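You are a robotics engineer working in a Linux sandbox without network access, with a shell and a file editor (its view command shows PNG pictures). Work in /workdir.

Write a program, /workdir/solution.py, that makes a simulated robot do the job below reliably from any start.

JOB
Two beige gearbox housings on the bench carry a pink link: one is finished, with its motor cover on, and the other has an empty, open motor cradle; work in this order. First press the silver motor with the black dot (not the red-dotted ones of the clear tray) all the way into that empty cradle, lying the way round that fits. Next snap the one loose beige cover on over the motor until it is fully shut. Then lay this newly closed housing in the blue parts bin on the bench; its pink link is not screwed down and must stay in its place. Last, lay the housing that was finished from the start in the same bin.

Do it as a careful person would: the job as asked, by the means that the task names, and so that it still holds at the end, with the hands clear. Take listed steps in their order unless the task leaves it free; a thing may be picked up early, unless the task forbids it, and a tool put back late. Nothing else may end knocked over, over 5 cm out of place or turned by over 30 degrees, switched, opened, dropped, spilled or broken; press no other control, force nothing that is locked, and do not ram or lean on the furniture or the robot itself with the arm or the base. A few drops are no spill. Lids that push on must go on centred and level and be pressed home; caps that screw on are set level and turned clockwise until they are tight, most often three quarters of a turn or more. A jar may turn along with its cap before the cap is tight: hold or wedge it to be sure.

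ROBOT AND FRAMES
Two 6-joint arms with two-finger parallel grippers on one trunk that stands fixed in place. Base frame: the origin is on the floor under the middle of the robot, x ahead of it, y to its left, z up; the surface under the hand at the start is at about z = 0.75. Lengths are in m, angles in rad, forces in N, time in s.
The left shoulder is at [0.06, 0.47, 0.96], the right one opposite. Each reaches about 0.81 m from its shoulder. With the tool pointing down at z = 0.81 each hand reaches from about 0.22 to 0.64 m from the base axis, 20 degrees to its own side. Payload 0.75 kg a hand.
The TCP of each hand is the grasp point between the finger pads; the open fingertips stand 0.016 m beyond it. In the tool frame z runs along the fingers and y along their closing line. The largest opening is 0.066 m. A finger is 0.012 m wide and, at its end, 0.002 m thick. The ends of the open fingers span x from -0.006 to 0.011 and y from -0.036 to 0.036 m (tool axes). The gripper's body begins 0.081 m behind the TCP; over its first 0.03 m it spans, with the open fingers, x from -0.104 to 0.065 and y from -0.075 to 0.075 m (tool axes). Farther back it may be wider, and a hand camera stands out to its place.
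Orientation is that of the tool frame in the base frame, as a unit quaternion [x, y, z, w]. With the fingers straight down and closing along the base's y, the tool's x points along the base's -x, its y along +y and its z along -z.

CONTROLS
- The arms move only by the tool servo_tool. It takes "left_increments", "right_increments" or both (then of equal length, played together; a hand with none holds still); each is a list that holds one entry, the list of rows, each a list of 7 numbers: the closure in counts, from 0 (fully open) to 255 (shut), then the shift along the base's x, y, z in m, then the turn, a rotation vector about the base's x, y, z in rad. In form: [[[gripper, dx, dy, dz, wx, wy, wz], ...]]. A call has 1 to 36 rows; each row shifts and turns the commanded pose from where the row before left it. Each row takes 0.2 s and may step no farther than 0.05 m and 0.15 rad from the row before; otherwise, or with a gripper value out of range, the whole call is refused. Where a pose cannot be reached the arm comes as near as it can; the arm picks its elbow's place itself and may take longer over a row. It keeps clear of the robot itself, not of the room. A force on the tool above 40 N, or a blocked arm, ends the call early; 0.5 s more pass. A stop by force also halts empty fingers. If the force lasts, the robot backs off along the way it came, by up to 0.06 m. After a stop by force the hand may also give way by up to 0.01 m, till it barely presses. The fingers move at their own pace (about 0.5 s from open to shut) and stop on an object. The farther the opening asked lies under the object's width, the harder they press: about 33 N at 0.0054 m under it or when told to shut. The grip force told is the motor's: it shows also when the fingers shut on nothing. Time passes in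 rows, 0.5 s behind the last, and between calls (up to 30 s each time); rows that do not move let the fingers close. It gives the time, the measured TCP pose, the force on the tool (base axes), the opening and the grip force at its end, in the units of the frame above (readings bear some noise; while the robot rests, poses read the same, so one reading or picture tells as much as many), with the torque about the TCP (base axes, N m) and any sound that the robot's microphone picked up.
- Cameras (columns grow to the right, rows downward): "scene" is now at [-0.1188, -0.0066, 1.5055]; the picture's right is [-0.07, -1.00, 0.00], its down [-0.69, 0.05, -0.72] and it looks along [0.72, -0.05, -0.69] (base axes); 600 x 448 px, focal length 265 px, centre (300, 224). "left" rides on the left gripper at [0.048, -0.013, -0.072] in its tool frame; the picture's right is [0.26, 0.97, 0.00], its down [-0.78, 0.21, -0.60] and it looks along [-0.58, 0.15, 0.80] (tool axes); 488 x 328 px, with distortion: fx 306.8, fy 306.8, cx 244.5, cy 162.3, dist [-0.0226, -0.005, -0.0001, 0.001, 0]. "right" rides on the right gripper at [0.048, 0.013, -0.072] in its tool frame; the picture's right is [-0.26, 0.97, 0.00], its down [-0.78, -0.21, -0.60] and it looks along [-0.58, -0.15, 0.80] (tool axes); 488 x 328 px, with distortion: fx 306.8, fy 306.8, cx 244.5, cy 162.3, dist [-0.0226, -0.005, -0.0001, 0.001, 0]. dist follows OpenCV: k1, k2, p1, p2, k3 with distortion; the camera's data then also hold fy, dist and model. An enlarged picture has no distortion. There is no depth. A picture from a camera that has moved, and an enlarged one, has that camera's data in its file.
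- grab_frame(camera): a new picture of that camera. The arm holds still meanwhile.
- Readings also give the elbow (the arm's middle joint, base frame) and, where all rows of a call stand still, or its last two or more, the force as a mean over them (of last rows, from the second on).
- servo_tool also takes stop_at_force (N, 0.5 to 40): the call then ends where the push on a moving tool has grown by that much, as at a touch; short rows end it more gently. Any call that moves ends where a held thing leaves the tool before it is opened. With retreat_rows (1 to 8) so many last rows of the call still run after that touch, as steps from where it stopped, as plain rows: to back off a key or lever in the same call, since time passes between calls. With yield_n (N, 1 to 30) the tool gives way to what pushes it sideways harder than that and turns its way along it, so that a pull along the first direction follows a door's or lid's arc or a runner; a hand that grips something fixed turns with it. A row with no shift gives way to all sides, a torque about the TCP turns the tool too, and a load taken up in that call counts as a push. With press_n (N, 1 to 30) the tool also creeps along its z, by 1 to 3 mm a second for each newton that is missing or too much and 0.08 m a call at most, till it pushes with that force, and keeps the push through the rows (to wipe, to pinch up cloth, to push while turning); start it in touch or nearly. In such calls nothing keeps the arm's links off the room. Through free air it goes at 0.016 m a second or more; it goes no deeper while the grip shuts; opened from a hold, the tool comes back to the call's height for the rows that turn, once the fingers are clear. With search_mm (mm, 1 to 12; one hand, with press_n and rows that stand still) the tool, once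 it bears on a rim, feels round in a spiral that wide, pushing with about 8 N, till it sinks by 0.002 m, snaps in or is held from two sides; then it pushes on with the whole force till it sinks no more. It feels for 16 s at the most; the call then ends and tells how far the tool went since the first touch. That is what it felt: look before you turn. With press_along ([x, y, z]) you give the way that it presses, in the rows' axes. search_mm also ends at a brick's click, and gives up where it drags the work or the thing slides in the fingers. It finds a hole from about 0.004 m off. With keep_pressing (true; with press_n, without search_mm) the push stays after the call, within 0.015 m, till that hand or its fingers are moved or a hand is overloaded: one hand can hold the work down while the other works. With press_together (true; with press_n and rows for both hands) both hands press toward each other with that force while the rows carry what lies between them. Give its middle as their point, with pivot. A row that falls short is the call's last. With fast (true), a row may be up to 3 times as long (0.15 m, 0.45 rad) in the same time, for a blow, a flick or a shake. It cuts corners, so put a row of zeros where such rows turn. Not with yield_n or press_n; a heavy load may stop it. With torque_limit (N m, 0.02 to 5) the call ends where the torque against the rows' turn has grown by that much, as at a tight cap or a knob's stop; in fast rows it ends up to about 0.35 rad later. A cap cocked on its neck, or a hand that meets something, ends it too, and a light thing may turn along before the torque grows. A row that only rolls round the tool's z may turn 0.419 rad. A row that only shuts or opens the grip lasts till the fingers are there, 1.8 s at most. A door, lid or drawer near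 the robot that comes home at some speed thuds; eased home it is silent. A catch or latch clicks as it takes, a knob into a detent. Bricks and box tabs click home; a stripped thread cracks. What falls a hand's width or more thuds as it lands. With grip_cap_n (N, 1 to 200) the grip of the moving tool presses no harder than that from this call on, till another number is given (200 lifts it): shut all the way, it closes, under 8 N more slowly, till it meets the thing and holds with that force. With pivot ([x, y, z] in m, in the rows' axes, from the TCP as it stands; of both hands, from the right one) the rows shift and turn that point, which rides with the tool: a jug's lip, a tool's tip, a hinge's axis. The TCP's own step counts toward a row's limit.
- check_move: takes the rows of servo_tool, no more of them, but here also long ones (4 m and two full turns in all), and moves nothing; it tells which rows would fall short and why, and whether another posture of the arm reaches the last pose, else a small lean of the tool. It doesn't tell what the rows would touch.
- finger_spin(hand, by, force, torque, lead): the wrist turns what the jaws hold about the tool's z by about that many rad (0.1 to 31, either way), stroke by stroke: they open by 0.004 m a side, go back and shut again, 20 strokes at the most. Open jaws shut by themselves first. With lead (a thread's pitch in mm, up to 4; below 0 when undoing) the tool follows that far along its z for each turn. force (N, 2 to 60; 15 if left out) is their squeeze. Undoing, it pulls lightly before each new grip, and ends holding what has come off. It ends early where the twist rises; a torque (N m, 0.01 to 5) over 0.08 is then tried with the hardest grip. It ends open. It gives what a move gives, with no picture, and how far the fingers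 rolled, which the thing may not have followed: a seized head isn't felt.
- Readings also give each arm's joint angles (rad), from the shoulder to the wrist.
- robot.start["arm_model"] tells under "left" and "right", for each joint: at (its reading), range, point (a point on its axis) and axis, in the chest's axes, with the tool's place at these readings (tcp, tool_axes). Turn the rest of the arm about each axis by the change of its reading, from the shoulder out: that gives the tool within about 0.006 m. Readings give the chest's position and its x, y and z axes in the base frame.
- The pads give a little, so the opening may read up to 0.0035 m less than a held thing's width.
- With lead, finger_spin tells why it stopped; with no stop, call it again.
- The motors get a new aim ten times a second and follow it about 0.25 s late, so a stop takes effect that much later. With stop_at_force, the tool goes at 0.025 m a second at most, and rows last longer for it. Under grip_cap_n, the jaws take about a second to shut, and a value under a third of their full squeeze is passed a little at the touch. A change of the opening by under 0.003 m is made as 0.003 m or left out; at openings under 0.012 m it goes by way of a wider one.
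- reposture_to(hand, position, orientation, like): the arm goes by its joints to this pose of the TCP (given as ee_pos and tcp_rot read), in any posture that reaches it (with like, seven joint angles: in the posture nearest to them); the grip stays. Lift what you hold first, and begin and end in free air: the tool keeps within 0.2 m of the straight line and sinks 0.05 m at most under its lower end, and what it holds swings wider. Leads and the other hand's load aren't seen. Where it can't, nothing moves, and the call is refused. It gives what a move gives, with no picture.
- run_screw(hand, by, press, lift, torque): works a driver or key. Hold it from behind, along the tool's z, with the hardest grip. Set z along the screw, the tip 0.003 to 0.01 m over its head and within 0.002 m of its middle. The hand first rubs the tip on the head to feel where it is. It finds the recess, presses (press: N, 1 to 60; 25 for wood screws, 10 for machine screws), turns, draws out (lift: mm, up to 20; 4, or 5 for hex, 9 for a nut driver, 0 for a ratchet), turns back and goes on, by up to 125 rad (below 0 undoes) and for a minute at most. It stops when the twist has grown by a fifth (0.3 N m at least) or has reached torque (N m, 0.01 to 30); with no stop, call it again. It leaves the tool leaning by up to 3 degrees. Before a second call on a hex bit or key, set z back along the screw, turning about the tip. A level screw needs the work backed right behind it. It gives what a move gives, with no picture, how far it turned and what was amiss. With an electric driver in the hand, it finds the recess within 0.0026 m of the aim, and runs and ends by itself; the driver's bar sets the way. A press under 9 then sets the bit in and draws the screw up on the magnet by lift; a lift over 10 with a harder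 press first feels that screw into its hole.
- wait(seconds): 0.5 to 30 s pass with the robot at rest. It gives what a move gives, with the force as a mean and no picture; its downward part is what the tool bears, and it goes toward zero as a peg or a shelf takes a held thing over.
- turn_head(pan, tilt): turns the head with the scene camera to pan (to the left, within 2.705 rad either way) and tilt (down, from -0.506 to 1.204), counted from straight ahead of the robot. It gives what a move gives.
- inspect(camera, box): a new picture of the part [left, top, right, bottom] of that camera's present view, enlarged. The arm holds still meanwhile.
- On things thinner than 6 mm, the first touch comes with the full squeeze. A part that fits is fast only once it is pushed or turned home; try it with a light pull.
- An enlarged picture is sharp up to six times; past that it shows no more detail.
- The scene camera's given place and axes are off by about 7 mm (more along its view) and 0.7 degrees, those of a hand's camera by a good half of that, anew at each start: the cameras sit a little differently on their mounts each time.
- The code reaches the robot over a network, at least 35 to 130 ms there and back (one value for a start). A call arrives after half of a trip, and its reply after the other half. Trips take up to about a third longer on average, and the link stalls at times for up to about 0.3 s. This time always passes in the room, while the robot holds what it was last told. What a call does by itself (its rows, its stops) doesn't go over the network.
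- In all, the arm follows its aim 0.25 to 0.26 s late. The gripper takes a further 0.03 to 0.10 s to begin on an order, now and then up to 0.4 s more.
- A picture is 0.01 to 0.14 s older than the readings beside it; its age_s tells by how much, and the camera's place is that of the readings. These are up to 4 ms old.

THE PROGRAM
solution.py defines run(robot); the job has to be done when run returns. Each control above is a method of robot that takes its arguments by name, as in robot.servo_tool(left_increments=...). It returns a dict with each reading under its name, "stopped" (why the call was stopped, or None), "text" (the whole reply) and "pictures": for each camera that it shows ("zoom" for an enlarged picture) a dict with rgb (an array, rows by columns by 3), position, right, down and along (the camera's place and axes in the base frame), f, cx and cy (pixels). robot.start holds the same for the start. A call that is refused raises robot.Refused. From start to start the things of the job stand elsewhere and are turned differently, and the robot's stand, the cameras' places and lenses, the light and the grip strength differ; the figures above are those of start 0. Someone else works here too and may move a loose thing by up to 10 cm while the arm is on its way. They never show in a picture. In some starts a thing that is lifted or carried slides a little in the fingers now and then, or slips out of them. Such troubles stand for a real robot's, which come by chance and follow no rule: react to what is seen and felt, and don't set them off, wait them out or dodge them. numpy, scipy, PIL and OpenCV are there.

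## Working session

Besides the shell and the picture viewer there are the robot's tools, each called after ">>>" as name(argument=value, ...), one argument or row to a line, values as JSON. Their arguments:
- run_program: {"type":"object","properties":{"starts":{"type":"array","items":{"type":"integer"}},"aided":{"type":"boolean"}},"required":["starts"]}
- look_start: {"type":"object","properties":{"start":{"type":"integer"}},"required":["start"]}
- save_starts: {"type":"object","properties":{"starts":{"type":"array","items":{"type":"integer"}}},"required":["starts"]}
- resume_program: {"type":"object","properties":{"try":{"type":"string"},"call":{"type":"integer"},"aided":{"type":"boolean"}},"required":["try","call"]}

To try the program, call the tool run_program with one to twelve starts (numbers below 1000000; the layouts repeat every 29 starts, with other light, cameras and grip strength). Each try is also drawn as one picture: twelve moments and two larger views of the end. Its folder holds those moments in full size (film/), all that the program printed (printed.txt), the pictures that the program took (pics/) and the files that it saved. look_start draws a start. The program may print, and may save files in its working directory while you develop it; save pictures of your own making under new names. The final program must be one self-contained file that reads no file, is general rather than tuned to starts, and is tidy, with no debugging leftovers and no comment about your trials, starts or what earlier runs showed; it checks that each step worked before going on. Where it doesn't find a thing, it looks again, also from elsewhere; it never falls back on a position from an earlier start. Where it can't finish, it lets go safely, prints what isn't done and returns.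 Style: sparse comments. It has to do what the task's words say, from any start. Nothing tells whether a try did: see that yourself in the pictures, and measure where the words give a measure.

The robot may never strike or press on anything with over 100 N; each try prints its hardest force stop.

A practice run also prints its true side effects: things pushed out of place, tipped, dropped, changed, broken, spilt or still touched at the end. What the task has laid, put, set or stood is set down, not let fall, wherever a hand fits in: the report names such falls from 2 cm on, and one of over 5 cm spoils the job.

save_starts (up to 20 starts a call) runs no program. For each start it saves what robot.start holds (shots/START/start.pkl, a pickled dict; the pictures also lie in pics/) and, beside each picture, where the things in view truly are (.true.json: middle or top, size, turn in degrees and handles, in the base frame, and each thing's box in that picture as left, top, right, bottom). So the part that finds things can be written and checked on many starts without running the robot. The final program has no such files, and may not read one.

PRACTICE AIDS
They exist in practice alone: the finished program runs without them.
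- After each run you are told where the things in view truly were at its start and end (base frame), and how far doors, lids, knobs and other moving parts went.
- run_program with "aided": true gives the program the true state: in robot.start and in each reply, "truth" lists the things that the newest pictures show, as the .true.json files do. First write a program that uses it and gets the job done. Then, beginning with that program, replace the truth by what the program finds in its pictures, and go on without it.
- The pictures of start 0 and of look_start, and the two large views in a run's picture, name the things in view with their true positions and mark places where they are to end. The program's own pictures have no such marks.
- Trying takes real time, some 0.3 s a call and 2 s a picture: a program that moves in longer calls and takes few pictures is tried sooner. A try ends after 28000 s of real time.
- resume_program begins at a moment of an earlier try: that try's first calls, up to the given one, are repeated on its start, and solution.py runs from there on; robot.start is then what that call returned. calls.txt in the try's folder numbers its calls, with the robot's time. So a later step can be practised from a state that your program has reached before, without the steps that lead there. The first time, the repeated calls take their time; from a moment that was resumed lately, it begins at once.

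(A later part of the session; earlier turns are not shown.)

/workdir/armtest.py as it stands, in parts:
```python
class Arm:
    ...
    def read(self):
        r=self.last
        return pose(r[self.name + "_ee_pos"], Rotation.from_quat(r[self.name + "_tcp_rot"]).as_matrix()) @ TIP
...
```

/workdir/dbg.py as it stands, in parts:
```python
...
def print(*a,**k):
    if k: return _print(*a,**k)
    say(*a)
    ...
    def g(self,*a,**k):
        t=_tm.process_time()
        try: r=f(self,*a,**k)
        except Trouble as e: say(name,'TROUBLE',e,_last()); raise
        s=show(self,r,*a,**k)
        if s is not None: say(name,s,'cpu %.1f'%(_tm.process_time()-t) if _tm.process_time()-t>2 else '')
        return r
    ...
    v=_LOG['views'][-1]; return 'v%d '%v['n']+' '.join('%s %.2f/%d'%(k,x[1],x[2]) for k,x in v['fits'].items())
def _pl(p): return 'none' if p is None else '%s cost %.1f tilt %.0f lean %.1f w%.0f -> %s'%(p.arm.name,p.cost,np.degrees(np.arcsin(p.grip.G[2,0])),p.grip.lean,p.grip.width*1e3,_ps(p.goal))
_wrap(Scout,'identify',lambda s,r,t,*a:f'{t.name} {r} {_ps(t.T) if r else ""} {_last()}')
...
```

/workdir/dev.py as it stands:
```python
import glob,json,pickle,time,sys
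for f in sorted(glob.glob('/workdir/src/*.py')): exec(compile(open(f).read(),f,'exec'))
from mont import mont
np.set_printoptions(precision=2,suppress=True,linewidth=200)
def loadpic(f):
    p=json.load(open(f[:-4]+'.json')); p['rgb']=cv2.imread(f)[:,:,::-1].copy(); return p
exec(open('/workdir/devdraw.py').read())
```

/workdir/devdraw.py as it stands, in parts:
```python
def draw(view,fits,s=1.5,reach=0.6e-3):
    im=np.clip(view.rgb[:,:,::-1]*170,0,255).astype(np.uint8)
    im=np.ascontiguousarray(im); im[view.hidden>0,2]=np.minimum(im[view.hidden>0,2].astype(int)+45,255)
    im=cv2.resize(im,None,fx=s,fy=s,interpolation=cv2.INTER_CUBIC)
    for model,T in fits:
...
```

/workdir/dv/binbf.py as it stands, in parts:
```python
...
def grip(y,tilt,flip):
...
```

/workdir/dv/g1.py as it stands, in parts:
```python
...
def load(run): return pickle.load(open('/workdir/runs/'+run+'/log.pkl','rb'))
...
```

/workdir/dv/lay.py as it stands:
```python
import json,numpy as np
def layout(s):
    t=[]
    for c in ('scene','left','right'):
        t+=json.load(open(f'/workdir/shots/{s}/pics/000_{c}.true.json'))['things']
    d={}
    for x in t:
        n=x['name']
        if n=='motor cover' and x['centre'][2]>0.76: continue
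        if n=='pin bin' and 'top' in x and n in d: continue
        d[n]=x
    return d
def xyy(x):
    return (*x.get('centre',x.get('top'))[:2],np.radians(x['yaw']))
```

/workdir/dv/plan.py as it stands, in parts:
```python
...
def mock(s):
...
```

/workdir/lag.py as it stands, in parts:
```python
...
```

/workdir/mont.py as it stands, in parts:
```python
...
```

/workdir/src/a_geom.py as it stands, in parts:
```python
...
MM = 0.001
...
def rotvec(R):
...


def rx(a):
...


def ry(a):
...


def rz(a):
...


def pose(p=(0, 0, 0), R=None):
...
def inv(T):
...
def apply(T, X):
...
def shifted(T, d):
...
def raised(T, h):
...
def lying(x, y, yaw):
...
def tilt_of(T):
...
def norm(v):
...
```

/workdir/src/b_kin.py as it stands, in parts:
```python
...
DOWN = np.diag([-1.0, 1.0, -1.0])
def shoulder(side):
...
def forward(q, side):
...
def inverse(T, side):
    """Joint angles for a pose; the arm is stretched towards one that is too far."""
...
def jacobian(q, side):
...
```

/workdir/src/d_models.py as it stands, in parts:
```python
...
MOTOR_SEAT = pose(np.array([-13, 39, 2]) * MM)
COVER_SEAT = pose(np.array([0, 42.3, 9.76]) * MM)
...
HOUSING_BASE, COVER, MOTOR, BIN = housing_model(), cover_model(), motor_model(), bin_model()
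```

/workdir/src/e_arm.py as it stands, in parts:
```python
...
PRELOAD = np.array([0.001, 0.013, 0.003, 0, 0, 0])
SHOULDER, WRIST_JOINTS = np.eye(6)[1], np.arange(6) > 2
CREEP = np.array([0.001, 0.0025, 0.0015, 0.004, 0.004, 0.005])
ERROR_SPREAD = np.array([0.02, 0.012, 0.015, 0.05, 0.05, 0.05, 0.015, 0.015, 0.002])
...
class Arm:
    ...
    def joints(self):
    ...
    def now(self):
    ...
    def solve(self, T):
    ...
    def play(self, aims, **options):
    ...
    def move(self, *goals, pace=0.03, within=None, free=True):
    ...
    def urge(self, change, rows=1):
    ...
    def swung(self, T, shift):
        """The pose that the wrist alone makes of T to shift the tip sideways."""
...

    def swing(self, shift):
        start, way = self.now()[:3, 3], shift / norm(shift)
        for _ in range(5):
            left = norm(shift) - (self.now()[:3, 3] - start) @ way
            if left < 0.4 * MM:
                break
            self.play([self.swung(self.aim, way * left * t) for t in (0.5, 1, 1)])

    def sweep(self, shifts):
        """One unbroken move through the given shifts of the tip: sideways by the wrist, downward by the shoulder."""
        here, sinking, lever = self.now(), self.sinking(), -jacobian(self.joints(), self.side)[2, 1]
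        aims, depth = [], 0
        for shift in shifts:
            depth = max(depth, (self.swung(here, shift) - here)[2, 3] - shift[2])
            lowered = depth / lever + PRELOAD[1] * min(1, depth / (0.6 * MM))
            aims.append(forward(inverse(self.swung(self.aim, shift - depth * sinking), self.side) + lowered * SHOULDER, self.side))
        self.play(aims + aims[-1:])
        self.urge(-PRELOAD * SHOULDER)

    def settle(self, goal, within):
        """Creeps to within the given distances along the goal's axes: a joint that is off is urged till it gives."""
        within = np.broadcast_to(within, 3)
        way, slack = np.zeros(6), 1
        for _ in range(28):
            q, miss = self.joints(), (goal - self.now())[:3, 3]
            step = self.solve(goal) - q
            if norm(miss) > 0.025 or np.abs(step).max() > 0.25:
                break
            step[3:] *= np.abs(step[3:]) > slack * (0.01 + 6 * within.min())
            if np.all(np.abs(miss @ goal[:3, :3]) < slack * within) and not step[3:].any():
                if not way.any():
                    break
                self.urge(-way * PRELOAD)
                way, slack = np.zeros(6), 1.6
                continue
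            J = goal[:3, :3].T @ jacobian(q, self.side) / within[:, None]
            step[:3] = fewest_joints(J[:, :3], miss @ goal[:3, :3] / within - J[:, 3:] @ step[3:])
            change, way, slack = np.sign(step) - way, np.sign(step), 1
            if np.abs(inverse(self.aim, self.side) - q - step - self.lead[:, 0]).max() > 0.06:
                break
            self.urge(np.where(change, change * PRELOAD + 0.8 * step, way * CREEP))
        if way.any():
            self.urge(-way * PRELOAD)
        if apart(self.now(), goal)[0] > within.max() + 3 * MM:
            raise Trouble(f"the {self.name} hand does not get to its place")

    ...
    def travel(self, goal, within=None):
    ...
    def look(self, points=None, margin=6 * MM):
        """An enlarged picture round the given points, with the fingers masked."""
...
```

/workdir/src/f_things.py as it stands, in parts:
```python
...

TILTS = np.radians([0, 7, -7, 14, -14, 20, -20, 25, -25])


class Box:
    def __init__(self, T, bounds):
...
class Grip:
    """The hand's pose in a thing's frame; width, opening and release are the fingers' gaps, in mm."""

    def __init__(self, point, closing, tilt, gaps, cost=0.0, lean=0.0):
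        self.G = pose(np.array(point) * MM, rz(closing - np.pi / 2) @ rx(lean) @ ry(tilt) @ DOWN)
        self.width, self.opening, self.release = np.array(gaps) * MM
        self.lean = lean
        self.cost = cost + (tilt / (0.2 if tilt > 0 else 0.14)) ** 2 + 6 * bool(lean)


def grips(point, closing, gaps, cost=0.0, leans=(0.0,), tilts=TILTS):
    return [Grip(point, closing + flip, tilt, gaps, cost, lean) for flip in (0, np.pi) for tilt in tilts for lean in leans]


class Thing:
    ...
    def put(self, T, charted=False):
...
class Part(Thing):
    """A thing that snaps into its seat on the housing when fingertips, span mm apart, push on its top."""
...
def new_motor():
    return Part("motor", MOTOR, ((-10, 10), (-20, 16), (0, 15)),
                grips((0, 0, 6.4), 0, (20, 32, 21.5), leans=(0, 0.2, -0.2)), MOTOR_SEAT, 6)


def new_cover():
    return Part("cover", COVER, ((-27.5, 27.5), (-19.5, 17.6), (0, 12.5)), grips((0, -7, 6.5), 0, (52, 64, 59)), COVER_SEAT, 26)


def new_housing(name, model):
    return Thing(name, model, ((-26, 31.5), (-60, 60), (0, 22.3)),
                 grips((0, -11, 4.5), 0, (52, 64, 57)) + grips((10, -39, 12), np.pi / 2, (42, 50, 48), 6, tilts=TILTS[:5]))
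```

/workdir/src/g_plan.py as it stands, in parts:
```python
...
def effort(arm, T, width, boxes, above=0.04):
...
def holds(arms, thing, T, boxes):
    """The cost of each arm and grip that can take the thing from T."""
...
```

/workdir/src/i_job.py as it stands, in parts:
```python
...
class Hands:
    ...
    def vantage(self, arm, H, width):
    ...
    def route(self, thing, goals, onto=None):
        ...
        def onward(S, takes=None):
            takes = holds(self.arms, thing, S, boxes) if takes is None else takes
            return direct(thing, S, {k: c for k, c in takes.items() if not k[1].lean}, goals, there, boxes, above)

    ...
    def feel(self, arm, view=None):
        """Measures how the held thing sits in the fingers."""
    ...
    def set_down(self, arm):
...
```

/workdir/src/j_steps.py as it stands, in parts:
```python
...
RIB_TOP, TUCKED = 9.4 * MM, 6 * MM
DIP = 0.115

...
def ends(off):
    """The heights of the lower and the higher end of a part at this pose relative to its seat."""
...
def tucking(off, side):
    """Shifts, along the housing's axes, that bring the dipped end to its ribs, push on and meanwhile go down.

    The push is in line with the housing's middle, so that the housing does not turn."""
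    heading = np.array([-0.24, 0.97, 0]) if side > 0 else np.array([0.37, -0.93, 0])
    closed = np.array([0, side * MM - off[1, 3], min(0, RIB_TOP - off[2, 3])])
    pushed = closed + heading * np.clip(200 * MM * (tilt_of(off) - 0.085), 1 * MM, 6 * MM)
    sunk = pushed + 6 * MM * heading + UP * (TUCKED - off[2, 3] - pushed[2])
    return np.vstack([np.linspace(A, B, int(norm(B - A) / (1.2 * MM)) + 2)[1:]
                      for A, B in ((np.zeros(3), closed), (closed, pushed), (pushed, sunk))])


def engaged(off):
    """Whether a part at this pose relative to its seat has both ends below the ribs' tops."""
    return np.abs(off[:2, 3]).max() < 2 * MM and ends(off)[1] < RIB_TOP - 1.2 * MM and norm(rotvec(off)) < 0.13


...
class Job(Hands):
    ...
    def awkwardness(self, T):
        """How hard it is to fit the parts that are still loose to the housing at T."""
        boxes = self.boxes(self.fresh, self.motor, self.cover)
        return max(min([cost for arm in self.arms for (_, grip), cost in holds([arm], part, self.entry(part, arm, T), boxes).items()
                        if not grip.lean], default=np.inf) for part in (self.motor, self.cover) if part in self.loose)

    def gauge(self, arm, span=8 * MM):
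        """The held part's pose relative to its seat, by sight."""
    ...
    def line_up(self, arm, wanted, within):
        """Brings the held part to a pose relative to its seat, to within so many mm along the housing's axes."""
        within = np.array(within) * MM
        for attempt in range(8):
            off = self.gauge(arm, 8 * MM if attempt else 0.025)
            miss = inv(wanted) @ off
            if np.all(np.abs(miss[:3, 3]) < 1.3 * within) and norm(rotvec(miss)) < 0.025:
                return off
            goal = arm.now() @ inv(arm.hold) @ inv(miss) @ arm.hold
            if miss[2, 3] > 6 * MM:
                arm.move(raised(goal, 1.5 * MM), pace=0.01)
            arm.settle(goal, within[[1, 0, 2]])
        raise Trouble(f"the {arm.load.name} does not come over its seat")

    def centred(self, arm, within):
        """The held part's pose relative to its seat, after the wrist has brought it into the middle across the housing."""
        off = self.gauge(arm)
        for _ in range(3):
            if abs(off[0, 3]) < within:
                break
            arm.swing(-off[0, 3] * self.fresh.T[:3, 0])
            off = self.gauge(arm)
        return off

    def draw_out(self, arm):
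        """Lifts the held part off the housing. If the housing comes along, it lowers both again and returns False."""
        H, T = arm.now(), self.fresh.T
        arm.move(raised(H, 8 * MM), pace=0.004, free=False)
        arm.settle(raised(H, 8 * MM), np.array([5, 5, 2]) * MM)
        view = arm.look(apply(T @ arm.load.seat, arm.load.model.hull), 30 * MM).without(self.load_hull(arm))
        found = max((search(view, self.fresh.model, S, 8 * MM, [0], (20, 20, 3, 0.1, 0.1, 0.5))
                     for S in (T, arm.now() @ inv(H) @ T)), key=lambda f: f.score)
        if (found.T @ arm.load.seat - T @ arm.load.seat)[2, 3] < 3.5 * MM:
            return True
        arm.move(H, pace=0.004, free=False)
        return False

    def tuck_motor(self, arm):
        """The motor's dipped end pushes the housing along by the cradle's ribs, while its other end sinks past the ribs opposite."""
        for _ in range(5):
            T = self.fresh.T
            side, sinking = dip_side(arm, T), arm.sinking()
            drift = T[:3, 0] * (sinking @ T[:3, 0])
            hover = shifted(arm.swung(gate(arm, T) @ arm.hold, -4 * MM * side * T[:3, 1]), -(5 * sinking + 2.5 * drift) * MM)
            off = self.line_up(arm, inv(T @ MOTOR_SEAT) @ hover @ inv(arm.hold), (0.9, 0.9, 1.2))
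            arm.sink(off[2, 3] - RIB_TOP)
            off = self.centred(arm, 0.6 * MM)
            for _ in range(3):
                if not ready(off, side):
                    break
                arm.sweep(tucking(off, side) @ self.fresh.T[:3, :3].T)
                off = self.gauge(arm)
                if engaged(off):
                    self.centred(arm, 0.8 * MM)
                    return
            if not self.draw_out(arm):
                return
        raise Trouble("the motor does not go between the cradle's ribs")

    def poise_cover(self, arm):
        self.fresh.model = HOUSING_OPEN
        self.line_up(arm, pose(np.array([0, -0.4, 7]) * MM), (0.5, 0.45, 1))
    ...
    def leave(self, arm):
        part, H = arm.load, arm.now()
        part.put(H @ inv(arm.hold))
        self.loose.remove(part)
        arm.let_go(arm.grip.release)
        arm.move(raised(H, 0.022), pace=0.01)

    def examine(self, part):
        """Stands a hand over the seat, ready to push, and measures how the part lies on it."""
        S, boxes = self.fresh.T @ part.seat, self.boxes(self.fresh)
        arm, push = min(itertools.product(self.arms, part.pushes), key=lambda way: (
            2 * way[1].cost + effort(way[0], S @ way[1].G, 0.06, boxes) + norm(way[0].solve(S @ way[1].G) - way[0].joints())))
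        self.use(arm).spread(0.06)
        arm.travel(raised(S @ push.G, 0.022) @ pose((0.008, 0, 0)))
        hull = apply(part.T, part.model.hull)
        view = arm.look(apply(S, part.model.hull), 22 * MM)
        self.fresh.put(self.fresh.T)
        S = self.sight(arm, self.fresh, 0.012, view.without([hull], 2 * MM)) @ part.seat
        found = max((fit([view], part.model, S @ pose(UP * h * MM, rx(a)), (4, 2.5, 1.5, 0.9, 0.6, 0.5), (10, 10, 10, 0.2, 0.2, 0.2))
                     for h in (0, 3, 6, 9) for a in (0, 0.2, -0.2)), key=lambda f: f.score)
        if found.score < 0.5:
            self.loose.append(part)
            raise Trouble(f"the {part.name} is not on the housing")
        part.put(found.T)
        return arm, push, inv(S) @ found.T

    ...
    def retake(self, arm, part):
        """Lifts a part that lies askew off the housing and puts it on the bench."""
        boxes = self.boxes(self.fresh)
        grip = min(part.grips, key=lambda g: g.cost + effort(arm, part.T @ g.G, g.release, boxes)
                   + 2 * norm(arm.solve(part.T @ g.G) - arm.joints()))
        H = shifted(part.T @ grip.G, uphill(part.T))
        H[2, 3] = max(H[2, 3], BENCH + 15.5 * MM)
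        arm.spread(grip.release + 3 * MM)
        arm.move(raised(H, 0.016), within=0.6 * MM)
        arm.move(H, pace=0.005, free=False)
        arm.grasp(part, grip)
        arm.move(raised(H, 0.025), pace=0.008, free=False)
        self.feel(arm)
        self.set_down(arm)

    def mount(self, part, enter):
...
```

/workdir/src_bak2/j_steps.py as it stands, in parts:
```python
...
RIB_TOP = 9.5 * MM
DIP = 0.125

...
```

```bash
cd /workdir; python3 lag.py 032_start37 104 115 | cut -c1-170; echo; python3 lag.py 032_start3 146 157 | cut -c1-170;  echo; python3 lag.py 032_start5 379 390 | cut -c1-170
```

```text
 108.7 n17 dc [  0.0  25.9   0.0 -28.1  64.9] dq [ -1.4   1.5   0.5 -29.8  54.1] lag [  8.3  30.1  -7.9 -10.9  -3.5] dp [ -7.8 -10.4  -0.5]
 109.7 n2  dc [  0.0 -13.0   0.0  -0.0   0.0] dq [ -0.1   0.0  -0.1  -0.1   3.0] lag [  8.4  17.1  -7.8 -10.8  -6.4] dp [ -0.3  -0.5   0.0]
 111.5 n5  dc [ -0.5 -40.0  -2.8   1.0  13.7] dq [ -0.4 -31.0  -4.9   1.8  18.0] lag [  8.3   8.1  -5.7 -11.6 -10.8] dp [  3.2   2.4  10.9]
 112.5 n2  dc [ -0.0  -0.0  13.3   0.0   0.0] dq [  0.3  -0.1  11.7   0.1  -0.1] lag [  8.0   8.3  -4.1 -11.7 -10.6] dp [ -4.2  -2.8  -2.0]
 113.5 n2  dc [  0.0   0.0  -3.0   0.0  -0.0] dq [ -0.1   0.0  -0.0  -0.0   3.0] lag [  8.1   8.2  -7.1 -11.7 -13.6] dp [ -0.4  -0.4   0.0]
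 114.9 n2  dc [ -1.0  13.0  -3.0   0.0  -0.0] dq [ -0.0   0.0   0.1  -0.0   0.1] lag [  7.1  21.2 -10.2 -11.7 -13.7] dp [ -0.1  -0.1   0.0]

 149.9 n8  dc [ -1.1  77.4  29.0 -14.6 -142.3] dq [ -2.0  75.2  27.6 -11.0 -143.7] lag [  6.1  -6.5  -2.9 -17.5 -14.6] dp [  7.3   3.8 -40.1]
 150.9 n2  dc [  4.7  18.1   0.0   0.0   0.0] dq [  1.6  -0.4   1.3  -0.1  -1.4] lag [  9.2  12.0  -4.2 -17.3 -13.3] dp [ -0.2   0.5  -0.1]
 152.1 n2  dc [  1.0   2.5   0.0  -0.0   0.0] dq [  1.5   2.3   0.6  -0.2   5.3] lag [  8.7  12.2  -4.8 -17.1 -18.6] dp [ -1.6  -1.5  -1.3]
 153.0 n2  dc [  1.0   2.5  -6.4   0.0   0.0] dq [  0.5   4.8  -5.4   0.2  -0.2] lag [  9.2   9.9  -5.7 -17.3 -18.4] dp [  0.5   1.6  -0.8]
 154.0 n2  dc [ -1.0 -13.0   3.0  -0.0   0.0] dq [  1.6  -0.0  -0.1  -0.2  -0.1] lag [  6.6  -3.1  -2.6 -17.2 -18.3] dp [ -0.2   0.4   0.0]
 155.1 n2  dc [ -1.0  13.0  -3.0  -0.0   0.0] dq [  0.1   0.1   0.2   0.0  -3.9] lag [  5.5   9.8  -5.8 -17.2 -14.4] dp [  0.4   0.6  -0.1]
 156.2 n2  dc [ -1.0  13.0  -3.0  -0.0   0.0] dq [ -0.0  11.3  -1.4  -0.0   0.3] lag [  4.6  11.5  -7.3 -17.2 -14.7] dp [ -1.2  -1.5  -4.8]

 382.0 n8  dc [ 13.9  79.6  56.6  13.1 -188.6] dq [ 15.7  86.0  59.1  14.9 -185.0] lag [  6.0  -7.1   3.6 -12.6 -32.5] dp [ -5.3   6.1 -44.4]
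 382.9 n2  dc [ -3.3  -0.0  -7.5   0.0  -0.0] dq [ -3.7  -1.7  -0.0   0.1  -1.1] lag [  6.4  -5.4  -3.8 -12.7 -31.3] dp [  1.3  -0.3   0.3]
 383.9 n2  dc [  1.0  -0.0  -1.5   0.0   0.0] dq [ -0.1   0.2  -1.6  -0.0   0.2] lag [  7.5  -5.6  -3.7 -12.7 -31.5] dp [  0.3   0.2   0.2]
 384.8 n2  dc [  0.0   0.0  -1.5   0.0   0.0] dq [ -0.3  -0.2  -1.3   1.9  -0.2] lag [  7.8  -5.5  -3.8 -14.5 -31.4] dp [  0.7   0.5   0.4]
 385.8 n2  dc [  0.0   0.0   3.0  -0.0   0.0] dq [  0.0  -0.0   0.2   0.0  -3.9] lag [  7.8  -5.5  -1.0 -14.6 -27.5] dp [  0.4   0.4   0.1]
 386.9 n2  dc [ -1.0  13.0  -3.0  -0.0   0.0] dq [ -0.0  -0.1  -0.2  -0.0  -0.1] lag [  6.8   7.6  -3.9 -14.5 -27.4] dp [  0.1   0.1   0.1]
 388.0 n2  dc [  0.0  13.0  -3.0   0.0   0.0] dq [  0.3   2.6   0.0  -1.9  -1.9] lag [  6.5  18.0  -6.9 -12.6 -25.5] dp [ -0.2  -0.2  -0.6]
 389.1 n2  dc [  1.0  13.0  -3.0   0.0   0.0] dq [  0.0  16.7  -3.6   0.0   0.1] lag [  7.5  14.3  -6.3 -12.6 -25.6] dp [ -1.2  -1.1  -6.1]
```

```bash
cd /workdir; python3 lag.py 032_start37 92 105 | cut -c1-150; echo; python3 lag.py 032_start37 370 382 | cut -c1-150;  echo; python3 lag.py 032_start14 131 144 | cut -c1-150
```

```text
  93.5 n2  dc [ -0.0 -13.0   0.0   0.0   0.0] dq [  0.1  -0.3   1.3   0.1  -0.3] lag [  7.9   9.0  -6.5  -9.7 -13.1] dp [ -0.1   0.1  -0.1]
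  95.9 n8  dc [ 10.7 109.5  33.1 -26.9 -174.0] dq [ 10.7 120.0  35.3 -24.1 -167.8] lag [  7.9  -1.6  -8.7 -12.5 -19.3] dp [  2.0  -1.8 -46.7]
  96.9 n2  dc [ -3.8  16.4 -11.1   0.0   0.0] dq [ -1.8   0.1  -5.9   0.1  -3.0] lag [  5.9  14.7 -13.9 -12.5 -16.3] dp [  2.9   1.7   1.0]
  97.9 n2  dc [  1.0 -13.0   3.0   0.0  -0.0] dq [ -0.1  -0.2  -3.3  -0.0  -0.2] lag [  7.0   1.9  -7.5 -12.5 -16.2] dp [  1.5   1.0   0.7]
  99.5 n4  dc [  0.0  26.7   0.0  -0.0   0.0] dq [  0.2  10.9   0.1   0.1  -3.9] lag [  6.8  17.7  -7.6 -12.6 -12.3] dp [ -1.2  -0.7  -3.4]
 100.5 n2  dc [  0.0   2.4   0.0   0.0  -0.0] dq [ -0.1   0.1   0.0  -0.0  -0.0] lag [  6.9  20.1  -7.6 -12.5 -12.2] dp [  0.1  -0.1  -0.1]
 101.5 n2  dc [ -0.0   2.4   0.0   0.0   0.0] dq [  0.2   3.2   0.1   0.1  -0.0] lag [  6.7  19.3  -7.7 -12.6 -12.2] dp [ -0.6  -0.2  -1.3]
 102.5 n2  dc [ -0.0   2.4   0.0   0.0   0.0] dq [ -0.0   1.6  -0.4   0.0  -0.1] lag [  6.7  20.1  -7.4 -12.6 -12.2] dp [  0.0   0.0  -0.1]
 103.5 n2  dc [  0.0   2.4   0.0  -0.0   0.0] dq [ -0.1   4.0   0.1  -0.1   0.1] lag [  6.8  18.6  -7.5 -12.6 -12.3] dp [ -0.6  -0.8  -1.2]
 104.5 n2  dc [  0.0 -13.0  -0.0  -0.0   0.0] dq [ -0.0  -0.0  -0.1  -0.0   2.0] lag [  6.9   5.6  -7.4 -12.6 -14.2] dp [ -0.2  -0.2   0.0]

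 371.4 n2  dc [  0.0   2.7   0.0   0.0   0.0] dq [  0.0   0.4  -1.2  -0.0   0.3] lag [ 11.5  21.3  -9.2 -11.6 -10.2] dp [  0.0   0.0  -0.1]
 372.4 n2  dc [  0.0   2.7   0.0  -0.0   0.0] dq [  0.0   2.9   0.0   0.0   0.0] lag [ 11.5  21.0  -9.2 -11.6 -10.2] dp [ -0.5  -0.3  -0.8]
 373.4 n2  dc [  0.0   2.7   0.0   0.0  -0.0] dq [ -0.0   3.7  -0.1   0.0   0.0] lag [ 11.5  19.9  -9.1 -11.6 -10.3] dp [ -0.6  -0.4  -0.8]
 374.4 n2  dc [  0.0   2.7   0.0   0.0  -0.0] dq [  0.0   1.9  -0.1   0.0  -0.0] lag [ 11.5  20.7  -8.9 -11.7 -10.2] dp [ -0.2  -0.1  -0.5]
 375.4 n2  dc [  0.0 -13.0   0.0  -0.0  -0.0] dq [  0.0   0.0   0.0   1.0   0.0] lag [ 11.5   7.7  -9.0 -12.7 -10.2] dp [ -0.1   0.1   0.0]
 379.9 n17 dc [  0.0  28.4  -0.0 -38.9  65.3] dq [ -1.8   8.5   0.3 -34.9  57.0] lag [ 13.2  27.7  -9.3 -16.6  -2.0] dp [ -9.2 -11.7  -2.5]
 380.9 n2  dc [  0.0 -13.0   0.0  -0.0  -0.0] dq [ -2.3   1.5  -0.3  -1.1   4.0] lag [ 15.5  13.1  -8.9 -15.5  -6.0] dp [ -0.1  -1.3   0.1]

 133.0 n4  dc [  0.0  17.9   0.0  -0.0   0.0] dq [ -0.2   1.7  -0.2   3.9  -0.1] lag [  5.0  10.2  -0.4 -11.1 -16.8] dp [ -0.4   0.0  -0.6]
 134.0 n2  dc [  0.0   1.7  -0.0   0.0   0.0] dq [ -0.0  -0.3   1.6   0.0  -0.2] lag [  5.0  12.2  -2.0 -11.1 -16.6] dp [ -0.1  -0.2  -0.2]
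 135.0 n2  dc [  0.0   1.7   0.0  -0.0   0.0] dq [  0.2   2.9  -0.2   0.1   3.9] lag [  4.9  10.9  -1.8 -11.1 -20.5] dp [ -0.8  -1.0  -1.4]
 136.0 n2  dc [  0.0   1.7   0.0   0.0  -0.0] dq [  0.1   2.3   0.0   0.0  -0.1] lag [  4.8  10.3  -1.8 -11.2 -20.4] dp [ -0.2  -0.2  -1.3]
 137.1 n2  dc [  0.0   1.7   0.0   0.0  -0.0] dq [ -0.0   1.3  -0.4  -0.0  -0.0] lag [  4.8  10.7  -1.4 -11.2 -20.4] dp [  0.0  -0.1  -0.1]
 138.1 n2  dc [  0.0 -13.0   0.0  -0.0   0.0] dq [  0.1   0.5  -1.4   0.0   3.2] lag [  4.8  -2.8  -0.0 -11.2 -23.6] dp [ -0.3  -0.4  -0.1]
 142.3 n17 dc [  0.0  18.8  -0.0 -89.6  30.3] dq [  0.0   6.8  -0.0 -86.0  23.0] lag [  4.7   9.2   0.0 -14.8 -16.3] dp [  9.4 -12.2  -3.5]
 143.3 n2  dc [  0.0 -13.0  -0.0   0.0   0.0] dq [  0.0  -0.0  -0.1  -2.0   4.9] lag [  4.7  -3.8   0.2 -12.8 -21.2] dp [ -0.1  -0.9   0.0]
```

```bash
cd /workdir; rm -rf src_bak3; cp -r src src_bak3; python3 - <<'E'
import re
p='src/e_arm.py'; s=open(p).read()
a=s.index('    def swing(self, shift):'); b=s.index('    def settle(self')
s=s[:a]+'''    def sweep(self, shifts):
        """One unbroken move through the given shifts of the tip: sideways by the wrist, downward by the shoulder."""
        here, sinking, lever = self.now(), self.sinking(), -jacobian(self.joints(), self.side)[2, 1]
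        start, aims, depth = inverse(self.aim, self.side), [], 0
        for shift in shifts:
            depth = max(depth, (self.swung(here, shift) - here)[2, 3] - shift[2])
            command = inverse(self.swung(self.aim, shift - depth * sinking), self.side)
            command += np.clip(command - start, -WRIST_SLACK, WRIST_SLACK)
            command[1] += depth / lever + PRELOAD[1] * min(1, depth / MM)
            aims.append(forward(command, self.side))
        self.play(aims + aims[-1:])
        self.urge(-PRELOAD * SHOULDER * min(1, depth / MM))

'''+s[b:]
s=s.replace('''CREEP = np''','''WRIST_SLACK = np.array([0, 0, 0, 0.003, 0.007, 0])
CREEP = np''')
s=s.replace('''            if norm(miss) > 0.025 or np.abs(step).max() > 0.25:
                break
''','''            lag = inverse(self.aim, self.side) - q - self.lead[:, 0]
            if norm(miss) > 0.025 or np.abs(step).max() > 0.25 or np.abs(lag).max() > 0.06:
                break
''')
s=s.replace('''            if np.abs(inverse(self.aim, self.side) - q - step - self.lead[:, 0]).max() > 0.06:
                break
''','')
open(p,'w').write(s)

p='src/j_steps.py'; s=open(p).read()
s=s.replace('DIP = 0.115','DIP = 0.125')
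s=s.replace('''    heading = np.array([-0.24, 0.97, 0]) if side > 0 else np.array([0.37, -0.93, 0])
    closed = np.array([0, side * MM - off[1, 3], min(0, RIB_TOP - off[2, 3])])
    pushed = closed + heading * np.clip(200 * MM * (tilt_of(off) - 0.085), 1 * MM, 6 * MM)
''','''    heading = np.array([-0.14, 0.99, 0]) if side > 0 else np.array([0.22, -0.97, 0])
    closed = np.array([0.4 * side * MM - off[0, 3], side * MM - off[1, 3], min(0, RIB_TOP + 0.3 * MM - off[2, 3])])
    pushed = closed + heading * np.clip(200 * MM * (tilt_of(off) - 0.105), 2 * MM, 6 * MM)
''')
s=s.replace('''    return np.abs(off[:2, 3]).max() < 2 * MM and ends(off)[1] < RIB_TOP - 1.2 * MM and norm(rotvec(off)) < 0.13''',
'''    return np.all(np.abs(off[:2, 3]) < (2.5 * MM, 1.5 * MM)) and ends(off)[1] < RIB_TOP - 0.8 * MM and norm(rotvec(off)) < 0.13''')
a=s.index('    def centred(self'); b=s.index('    def draw_out(self')
s=s[:a]+s[b:]
s=s.replace('''            if miss[2, 3] > 6 * MM:
                arm.move(raised(goal, 1.5 * MM), pace=0.01)
''','''            if miss[2, 3] > 6 * MM or norm(rotvec(miss)) > 0.04:
                arm.move(raised(goal, 1.5 * MM), pace=0.01)
''')
s=s.replace('''            off = self.centred(arm, 0.6 * MM)
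''','''            off = self.gauge(arm)
''')
s=s.replace('''                off = self.gauge(arm)
                if engaged(off):
                    self.centred(arm, 0.8 * MM)
                    return
''','''                self.fresh.put(shifted(self.fresh.T, (arm.now() @ inv(arm.hold) - self.fresh.T @ MOTOR_SEAT)[:3, 3] * (1, 1, 0)))
                off = self.gauge(arm, 0.012)
                if engaged(off):
                    return
''')
s=s.replace('''        self.loose.remove(part)
        arm.let_go''','''        self.loose = [thing for thing in self.loose if thing is not part]
        arm.let_go''')
s=s.replace('''        arm.travel(raised(S @ push.G, 0.022) @ pose((0.008, 0, 0)))
        hull = apply(part.T, part.model.hull)
        view = arm.look(apply(S, part.model.hull), 22 * MM)
''','''        arm.travel(self.vantage(arm, S @ push.G, 0.06))
        hull = apply(part.T, part.model.hull)
        view = arm.look(apply(S, part.model.hull), 35 * MM)
''')
s=s.replace('''        arm.move(raised(H, 0.025), pace=0.008, free=False)
        self.feel(arm)
        self.set_down(arm)
''','''        if not self.draw_out(arm):
            return self.leave(arm)
        arm.move(raised(H, 0.025), pace=0.008)
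        self.feel(arm)
        self.set_down(arm)
''')
open(p,'w').write(s)
p='src/f_things.py'; s=open(p).read()
s=s.replace('(20, 32, 21.5)','(20, 32, 23)')
open(p,'w').write(s)
E
cat dv/plan2.py; sed -n 1,60p dv/mockarm.py
```

```text
exec(open('/workdir/dv/plan.py').read().split("if __name__")[0])
def ps(T): return '(%.0f %.0f %.0f)'%(*T[:2,3]*1e3,np.degrees(yaw_of(T)))
for s in (map(int,sys.argv[1:]) if sys.argv[1:] else range(29)):
    job=mock(s); job.loose=[job.bin,job.fresh,job.finished]; out=[]; t0=time.time()
    job.scout.survey=lambda *a:[]
    def take(thing,planner):
        p,last=planner()
        if p is None: raise Trouble('no way '+thing.name)
        out.append('%s:%s %.1f t%.0f%s'%(thing.name[:3],p.arm.name[0],p.cost,np.degrees(np.arcsin(p.grip.G[2,0])),'' if last else ps(p.goal))); job.cur=thing; return p,last
    job.take=take
    def leg(p,last): job.cur.put(p.goal)
    job.leg=leg
    def slide(goal): out.append('pull %.0f'%(apart(goal,job.bin.T)[0]*1e3)); job.bin_home=job.bin.T; job.bin.put(goal)
    job.slide_bin=slide
    try:
        for h in (job.fresh,job.finished):
            job.fetch_bin()
            a,g=job.bring(h,lambda:job.route(h,lambda arm:[job.bin.T@S for S in job.berths(h)])); job.loose.remove(h); job.bin.contents[h]=inv(job.bin.T)@g
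    except Trouble as e: out.append('!!! '+str(e))
    print(s,' | '.join(out),'%.0fs'%(time.time()-t0),flush=True)
import sys; sys.path.insert(0,'/workdir')
from dev import *
class Mock:
    class Refused(Exception): pass
    def __init__(s):
        s.start=pickle.load(open('/workdir/shots/0/start.pkl','rb')); s.r=dict(s.start); s.cmd={}; s.q={}
        for n in SIDE:
            s.cmd[n]=pose(s.r[n+'_ee_pos'],DOWN@np.eye(3)); s.cmd[n]=pose((pose(s.r[n+'_ee_pos'],Rotation.from_quat(s.r[n+'_tcp_rot']).as_matrix())@TIP)[:3,3],DOWN)@inv(TIP); s.q[n]=inverse(s.cmd[n]@TIP,SIDE[n])
    def servo_tool(s,**k):
        for n in SIDE:
            for row in k.get(n+'_increments',[[]])[0]:
                s.cmd[n]=pose(s.cmd[n][:3,3]+row[1:4],rot(row[4:])@s.cmd[n][:3,:3]); c=inverse(s.cmd[n]@TIP,SIDE[n]); f=JOINT_FRICTION*0.7
                s.q[n]=np.clip(s.q[n],c-f,c+f); s.r['time']+=0.2
            T=forward(s.q[n],SIDE[n])@inv(TIP); s.r[n+'_ee_pos']=T[:3,3]; s.r[n+'_tcp_rot']=Rotation.from_matrix(T[:3,:3]).as_quat(); s.r[n+'_joint angles']=np.insert(s.q[n],2,0); s.r[n+'_mean force']=np.zeros(3)
        s.r['stopped']=None; return dict(s.r)
if __name__=='__main__':
    rig=Rig(Mock()); a=[x for x in rig.arms if x.name=='right'][0]
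    G=pose((0.33,-0.15,0.77),rz(1)@DOWN); a.travel(raised(G,0.02)); a.move(G,within=0.7*MM); print((a.now()-G)[:3,3]*1e3)
    for side in (1,-1):
        p=a.now(); a.sink(5*MM); print('sink',(a.now()-p)[:3,3]*1e3)
        p=a.now(); a.swing(np.array([1e-3,0,0])); print('swing',(a.now()-p)[:3,3]*1e3)
        off=pose(np.array([0.2,-3*side,9.8])*MM,rx(-0.13*side)); print(ready(off,side),engaged(off)); sh=tucking(off,side); print(sh[[2,5,-6,-1]]*1e3,len(sh))
        p=a.now(); a.sweep(sh); print('sweep',(a.now()-p)[:3,3]*1e3); a.move(G,within=0.7*MM)
```

```bash
cd /workdir; cat dv/plan.py; cat dev.py | head -30; cat shots/0/pics/*scene.true.json | python3 -c "
import json,sys
d=json.load(sys.stdin); 
for t in (d if isinstance(d,list) else d.get('things',d)): print(str(t)[:260])"
```

```text
import sys; sys.path.insert(0,'/workdir')
from dev import *
exec(open('/workdir/dv/lay.py').read())
class R: pass
def mock(s):
    st=pickle.load(open(f'/workdir/shots/{s}/start.pkl','rb')); r=R(); r.start=st
    job=Job(r); job.arms=list(job.rig.arms); d=layout(s)
    def H(k): x,y,a=xyy(d[k]); return lying(x,y,a)@pose((-0.003,0,0))
    job.fresh.put(H('housing with a loose link')); job.finished.put(H('closed motor housing'))
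    job.bin.put(lying(*xyy(d['pin bin']))); job.motor.put(lying(*xyy(d['black-dotted motor']))); job.cover.put(lying(*xyy(d['motor cover'])))
    class C:
        def bare(self,*a): return True
    job.scout.chart=C()
    return job
def slots(B,v,turns): return [B@pose(np.array([u,35*v,BIN_FLOOR])*MM,rz(t*np.pi/2)) for t in turns for u in (-4,0,4)]
if __name__=='__main__':
  for s in range(29):
    job=mock(s); out=[]
    for pull in (0,0.03,0.06,0.09,0.12,0.15):
        B=shifted(job.bin.T,(-pull,0,0)); bx=job.bin.boxes(B); o=[]
        for v in (1,-1):
            for arm in job.arms:
                o.append(min([c for S in slots(B,v,[v]) for c in [g.cost+effort(arm,S@g.G,g.release,bx,LIFTS[-1]) for g in job.fresh.grips]]))
        out.append('%2.0f %2.0f/%2.0f %2.0f'%tuple(np.minimum(o,99)))
    near=[c for (a,g),c in holds(job.arms,job.bin,job.bin.T,[]).items() if (job.bin.T[:3,:3]@g.G[:3,3])[0]<-0.06]
    print('%2d'%s,'%.0f %4.0f %4.0f'%(*job.bin.T[:2,3]*1e3,np.degrees(yaw_of(job.bin.T))),' | '.join(out),' wall %.1f'%min(near+[99]))
import glob,json,pickle,time,sys
for f in sorted(glob.glob('/workdir/src/*.py')): exec(compile(open(f).read(),f,'exec'))
from mont import mont
np.set_printoptions(precision=2,suppress=True,linewidth=200)
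def loadpic(f):
    p=json.load(open(f[:-4]+'.json')); p['rgb']=cv2.imread(f)[:,:,::-1].copy(); return p
exec(open('/workdir/devdraw.py').read())
{'name': 'black-dotted motor', 'centre': [0.434, -0.024, 0.757], 'size': [0.02, 0.037, 0.015], 'yaw': -151.0, 'tilt': 0, 'foot_top_z': [0.75, 0.765], 'box': [294, 266, 304, 274]}
{'name': 'motor cradle of the housing with a loose link', 'top': [0.306, -0.169, 0.752], 'size': [0.02, 0.038], 'yaw': 120.0}
{'name': 'housing with a loose link', 'centre': [0.33, -0.137, 0.761], 'size': [0.057, 0.12, 0.022], 'yaw': 120.0, 'tilt': 0, 'foot_top_z': [0.75, 0.772], 'box': [319, 276, 354, 313]}
{'name': 'pin bin', 'top': [0.619, 0.084, 0.754], 'size': [0.13, 0.18], 'yaw': -8.0}
{'name': 'closed motor housing', 'centre': [0.34, 0.121, 0.761], 'size': [0.057, 0.12, 0.022], 'yaw': 122.0, 'tilt': 0, 'foot_top_z': [0.75, 0.772], 'box': [239, 278, 271, 315]}
{'name': 'motor cover', 'centre': [0.306, 0.096, 0.767], 'size': [0.056, 0.037, 0.012], 'yaw': 122.0, 'tilt': 0, 'foot_top_z': [0.76, 0.773], 'box': [252, 296, 272, 314]}
{'name': 'motor cover', 'centre': [0.47, 0.1, 0.756], 'size': [0.056, 0.037, 0.012], 'yaw': 90.0, 'tilt': 0, 'foot_top_z': [0.75, 0.762], 'box': [255, 259, 271, 269]}
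{'name': 'bare housing', 'centre': [0.611, 0.246, 0.761], 'size': [0.057, 0.12, 0.022], 'yaw': 81.0, 'tilt': 0, 'foot_top_z': [0.75, 0.772], 'box': [216, 225, 233, 251]}
{'name': 'pin bin', 'centre': [0.619, 0.084, 0.787], 'size': [0.15, 0.2, 0.075], 'yaw': -8.0, 'tilt': 0, 'foot_top_z': [0.75, 0.825], 'box': [236, 208, 295, 250]}
{'name': 'reject dish', 'centre': [0.59, -0.165, 0.762], 'size': [0.1, 0.07, 0.025], 'yaw': 90.0, 'tilt': 0, 'foot_top_z': [0.75, 0.775], 'box': [318, 226, 346, 243]}
{'name': 'screw tray', 'centre': [0.665, 0.375, 0.758], 'size': [0.15, 0.11, 0.016], 'yaw': 93.0, 'tilt': 0, 'foot_top_z': [0.75, 0.766], 'box': [173, 218, 214, 242]}
{'name': 'marker pen', 'centre': [0.66, -0.17, 0.759], 'size': [0.135, 0.02, 0.018], 'yaw': 102.0, 'tilt': 0, 'foot_top_z': [0.75, 0.768], 'box': [314, 219, 347, 228]}
```

```bash
cd /workdir; python3 - <<'E'
p='src/f_things.py'; s=open(p).read()
s=s.replace('''    def __init__(self, point, closing, tilt, gaps, cost=0.0, lean=0.0):
        self.G = pose(np.array(point) * MM, rz(closing - np.pi / 2) @ rx(lean) @ ry(tilt) @ DOWN)
        self.width, self.opening, self.release = np.array(gaps) * MM
        self.lean = lean
        self.cost = cost + (tilt / (0.2 if tilt > 0 else 0.14)) ** 2 + 6 * bool(lean)


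def grips(point, closing, gaps, cost=0.0, leans=(0.0,), tilts=TILTS):
    return [Grip(point, closing + flip, tilt, gaps, cost, lean) for flip in (0, np.pi) for tilt in tilts for lean in leans]
''','''    def __init__(self, point, closing, tilt, gaps, cost, lean, makeshift):
        self.G = pose(np.array(point) * MM, rz(closing - np.pi / 2) @ rx(lean) @ ry(tilt) @ DOWN)
        self.width, self.opening, self.release = np.array(gaps) * MM
        self.cost, self.makeshift = cost + (tilt / (0.2 if tilt > 0 else 0.14)) ** 2, makeshift


def grips(point, closing, gaps, cost=0.0, leans=(0.0,), tilts=TILTS, makeshift=False):
    """A makeshift grip serves only to move the thing to a better place."""
    return [Grip(point, closing + flip, tilt, gaps, cost, lean, makeshift) for flip in (0, np.pi) for tilt in tilts for lean in leans]
''')
s=s.replace('''                grips((0, 0, 6.4), 0, (20, 32, 23), leans=(0, 0.2, -0.2)), MOTOR_SEAT, 6)
''','''                grips((0, 0, 6.4), 0, (20, 32, 23))
                + grips((0, 0, 6.4), 0, (20, 32, 26), 6, leans=(0.2, -0.2), makeshift=True)
                + grips((0, 0, 5), 0, (20, 32, 26), tilts=STEEP, makeshift=True)
                + grips((0, -2, 4), np.pi / 2, (35, 48, 46), 14, tilts=np.r_[TILTS[3:], STEEP], makeshift=True), MOTOR_SEAT, 6)
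''')
s=s.replace('''    return Part("cover", COVER, ((-27.5, 27.5), (-19.5, 17.6), (0, 12.5)), grips((0, -7, 6.5), 0, (52, 64, 59)), COVER_SEAT, 26)
''','''    return Part("cover", COVER, ((-27.5, 27.5), (-19.5, 17.6), (0, 12.5)),
                grips((0, -7, 6.5), 0, (52, 64, 59))
                + grips((0, -7, 7), 0, (52, 64, 59), tilts=STEEP, makeshift=True)
                + grips((0, -1, 7), np.pi / 2, (36, 48, 46), 8, tilts=np.r_[TILTS, STEEP], makeshift=True), COVER_SEAT, 26)
''')
s=s.replace('''TILTS = np.radians([0, 7, -7, 14, -14, 20, -20, 25, -25])
''','''TILTS = np.radians([0, 7, -7, 14, -14, 20, -20, 25, -25])
STEEP = np.radians([32, -32, 40, -40])
''')
open(p,'w').write(s)
p='src/i_job.py'; s=open(p).read()
s=s.replace('if not k[1].lean}','if not k[1].makeshift}')
open(p,'w').write(s)
p='src/j_steps.py'; s=open(p).read()
s=s.replace('if not grip.lean]','if not grip.makeshift]')
s=s.replace('''        grip = min(part.grips, key=lambda g: g.cost + effort(arm, part.T @ g.G, g.release, boxes)
                   + 2 * norm(arm.solve(part.T @ g.G) - arm.joints()))''','''        grip = min(part.grips, key=lambda g: g.cost + 50 * g.makeshift + effort(arm, part.T @ g.G, g.release, boxes)
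                   + 2 * norm(arm.solve(part.T @ g.G) - arm.joints()))''')
s=s.replace('''        if (found.T @ arm.load.seat - T @ arm.load.seat)[2, 3] < 3.5 * MM:''','''        if found.score < 0.5 or (found.T @ arm.load.seat - T @ arm.load.seat)[2, 3] < 3.5 * MM:''')
open(p,'w').write(s)
E
sed -i 's/p.grip.lean,/p.grip.makeshift,/; s/lean %.1f w/mk %d w/' dbg.py
cat > dv/cover.py <<'E'
exec(open('/workdir/dv/plan.py').read().split("if __name__")[0])
job=mock(0)
for th in (job.motor,job.cover,job.fresh):
  for x in (0.19,0.2,0.215,0.23,0.25):
    row=[]
    for y in (-0.25,-0.1,0,0.1):
        cs=[min(holds(job.arms,th,lying(x,y,a),[]).values(),default=99) for a in np.radians(np.arange(0,180 if th is not job.fresh else 360,22.5 if th is not job.fresh else 45))]
        row.append(' '.join('%2.0f'%c for c in cs))
    print(th.name[:5],x,' | '.join(row))
E
python3 dv/cover.py
```

```text
motor 0.19 22 23 31  9  8  9 31 23 | 22 23 32  9  8  9 31 23 | 23 23 31  9  9  9 31 23 | 22 23 31  9  8  9 32 23
motor 0.2 19 21 11  7  5  7 11 21 | 19 21 11  7  5  7 11 21 | 19 21 11  7  5  7 11 21 | 19 21 11  7  5  7 11 21
motor 0.215 16 13  5  3  2  3  5 13 | 16 13  5  3  2  3  5 13 | 16 13  5  3  2  3  5 13 | 16 13  5  3  2  3  5 13
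motor 0.23  7  7  3  2  1  1  1  7 |  7  7  2  1  0  1  1  7 |  7  7  1  1  0  1  1  7 |  7  7  1  1  0  1  2  7
motor 0.25  1  3  2  1  1  0  0  0 |  1  0  0  0  0  0  0  0 |  1  0  0  0  0  0  0  0 |  1  0  0  0  0  0  0  0
cover 0.19 16 17 99  8  5  8 99 17 | 16 17 99  8  5  8 99 17 | 17 17 99  8  5  8 99 17 | 16 17 99  8  5  8 99 17
cover 0.2 13 15  9  5  3  5  9 15 | 13 15  9  5  3  5  9 15 | 13 15  9  5  3  5  9 15 | 13 15  9  5  3  5  9 15
cover 0.215 10 11  4  2  1  2  3 11 | 10 11  3  2  1  2  3 11 | 10 11  3  2  2  2  3 11 | 10 11  3  2  1  2  3 11
cover 0.23  9  9  3  1  1  0  1  8 |  8  9  1  0  0  0  1  8 |  8  8  1  0  0  0  1  8 |  8  8  1  0  0  0  1  9
cover 0.25  1  2  2  1  0  0  0  0 |  1  0  0  0  0  0  0  0 |  1  0  0  0  0  0  0  0 |  1  0  0  0  0  0  0  0
housi 0.19 99  9  5 99 99 99 99 99 | 99  9  5 99 99 99 99 99 | 99  9  5 99 99 99 99 99 | 99  9  5 99 99 99 99 99
housi 0.2 11  7  3  9 99 99 99 99 | 11  7  3  9 99 99 99 99 | 11  7  3  9 99 99 99 99 | 11  7  3  9 99 99 99 99
housi 0.215  7  4  1  3 99 99  4 99 |  7  3  1  3 99 99  4 99 |  7  3  1  3 99 99  4 99 |  7  3  1  3 99 99  4 99
housi 0.23  7  2  1  0  7  4  1  3 |  6  0  0  0  7  3  1  3 |  6  0  0  0  7  3  2  3 |  6  0  0  0  7  3  1  3
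housi 0.25  1  2  0  0  1  2  1  0 |  1  0  0  0  1  0  0  0 |  1  0  0  0  1  0  0  0 |  1  0  0  0  1  0  0  0
```

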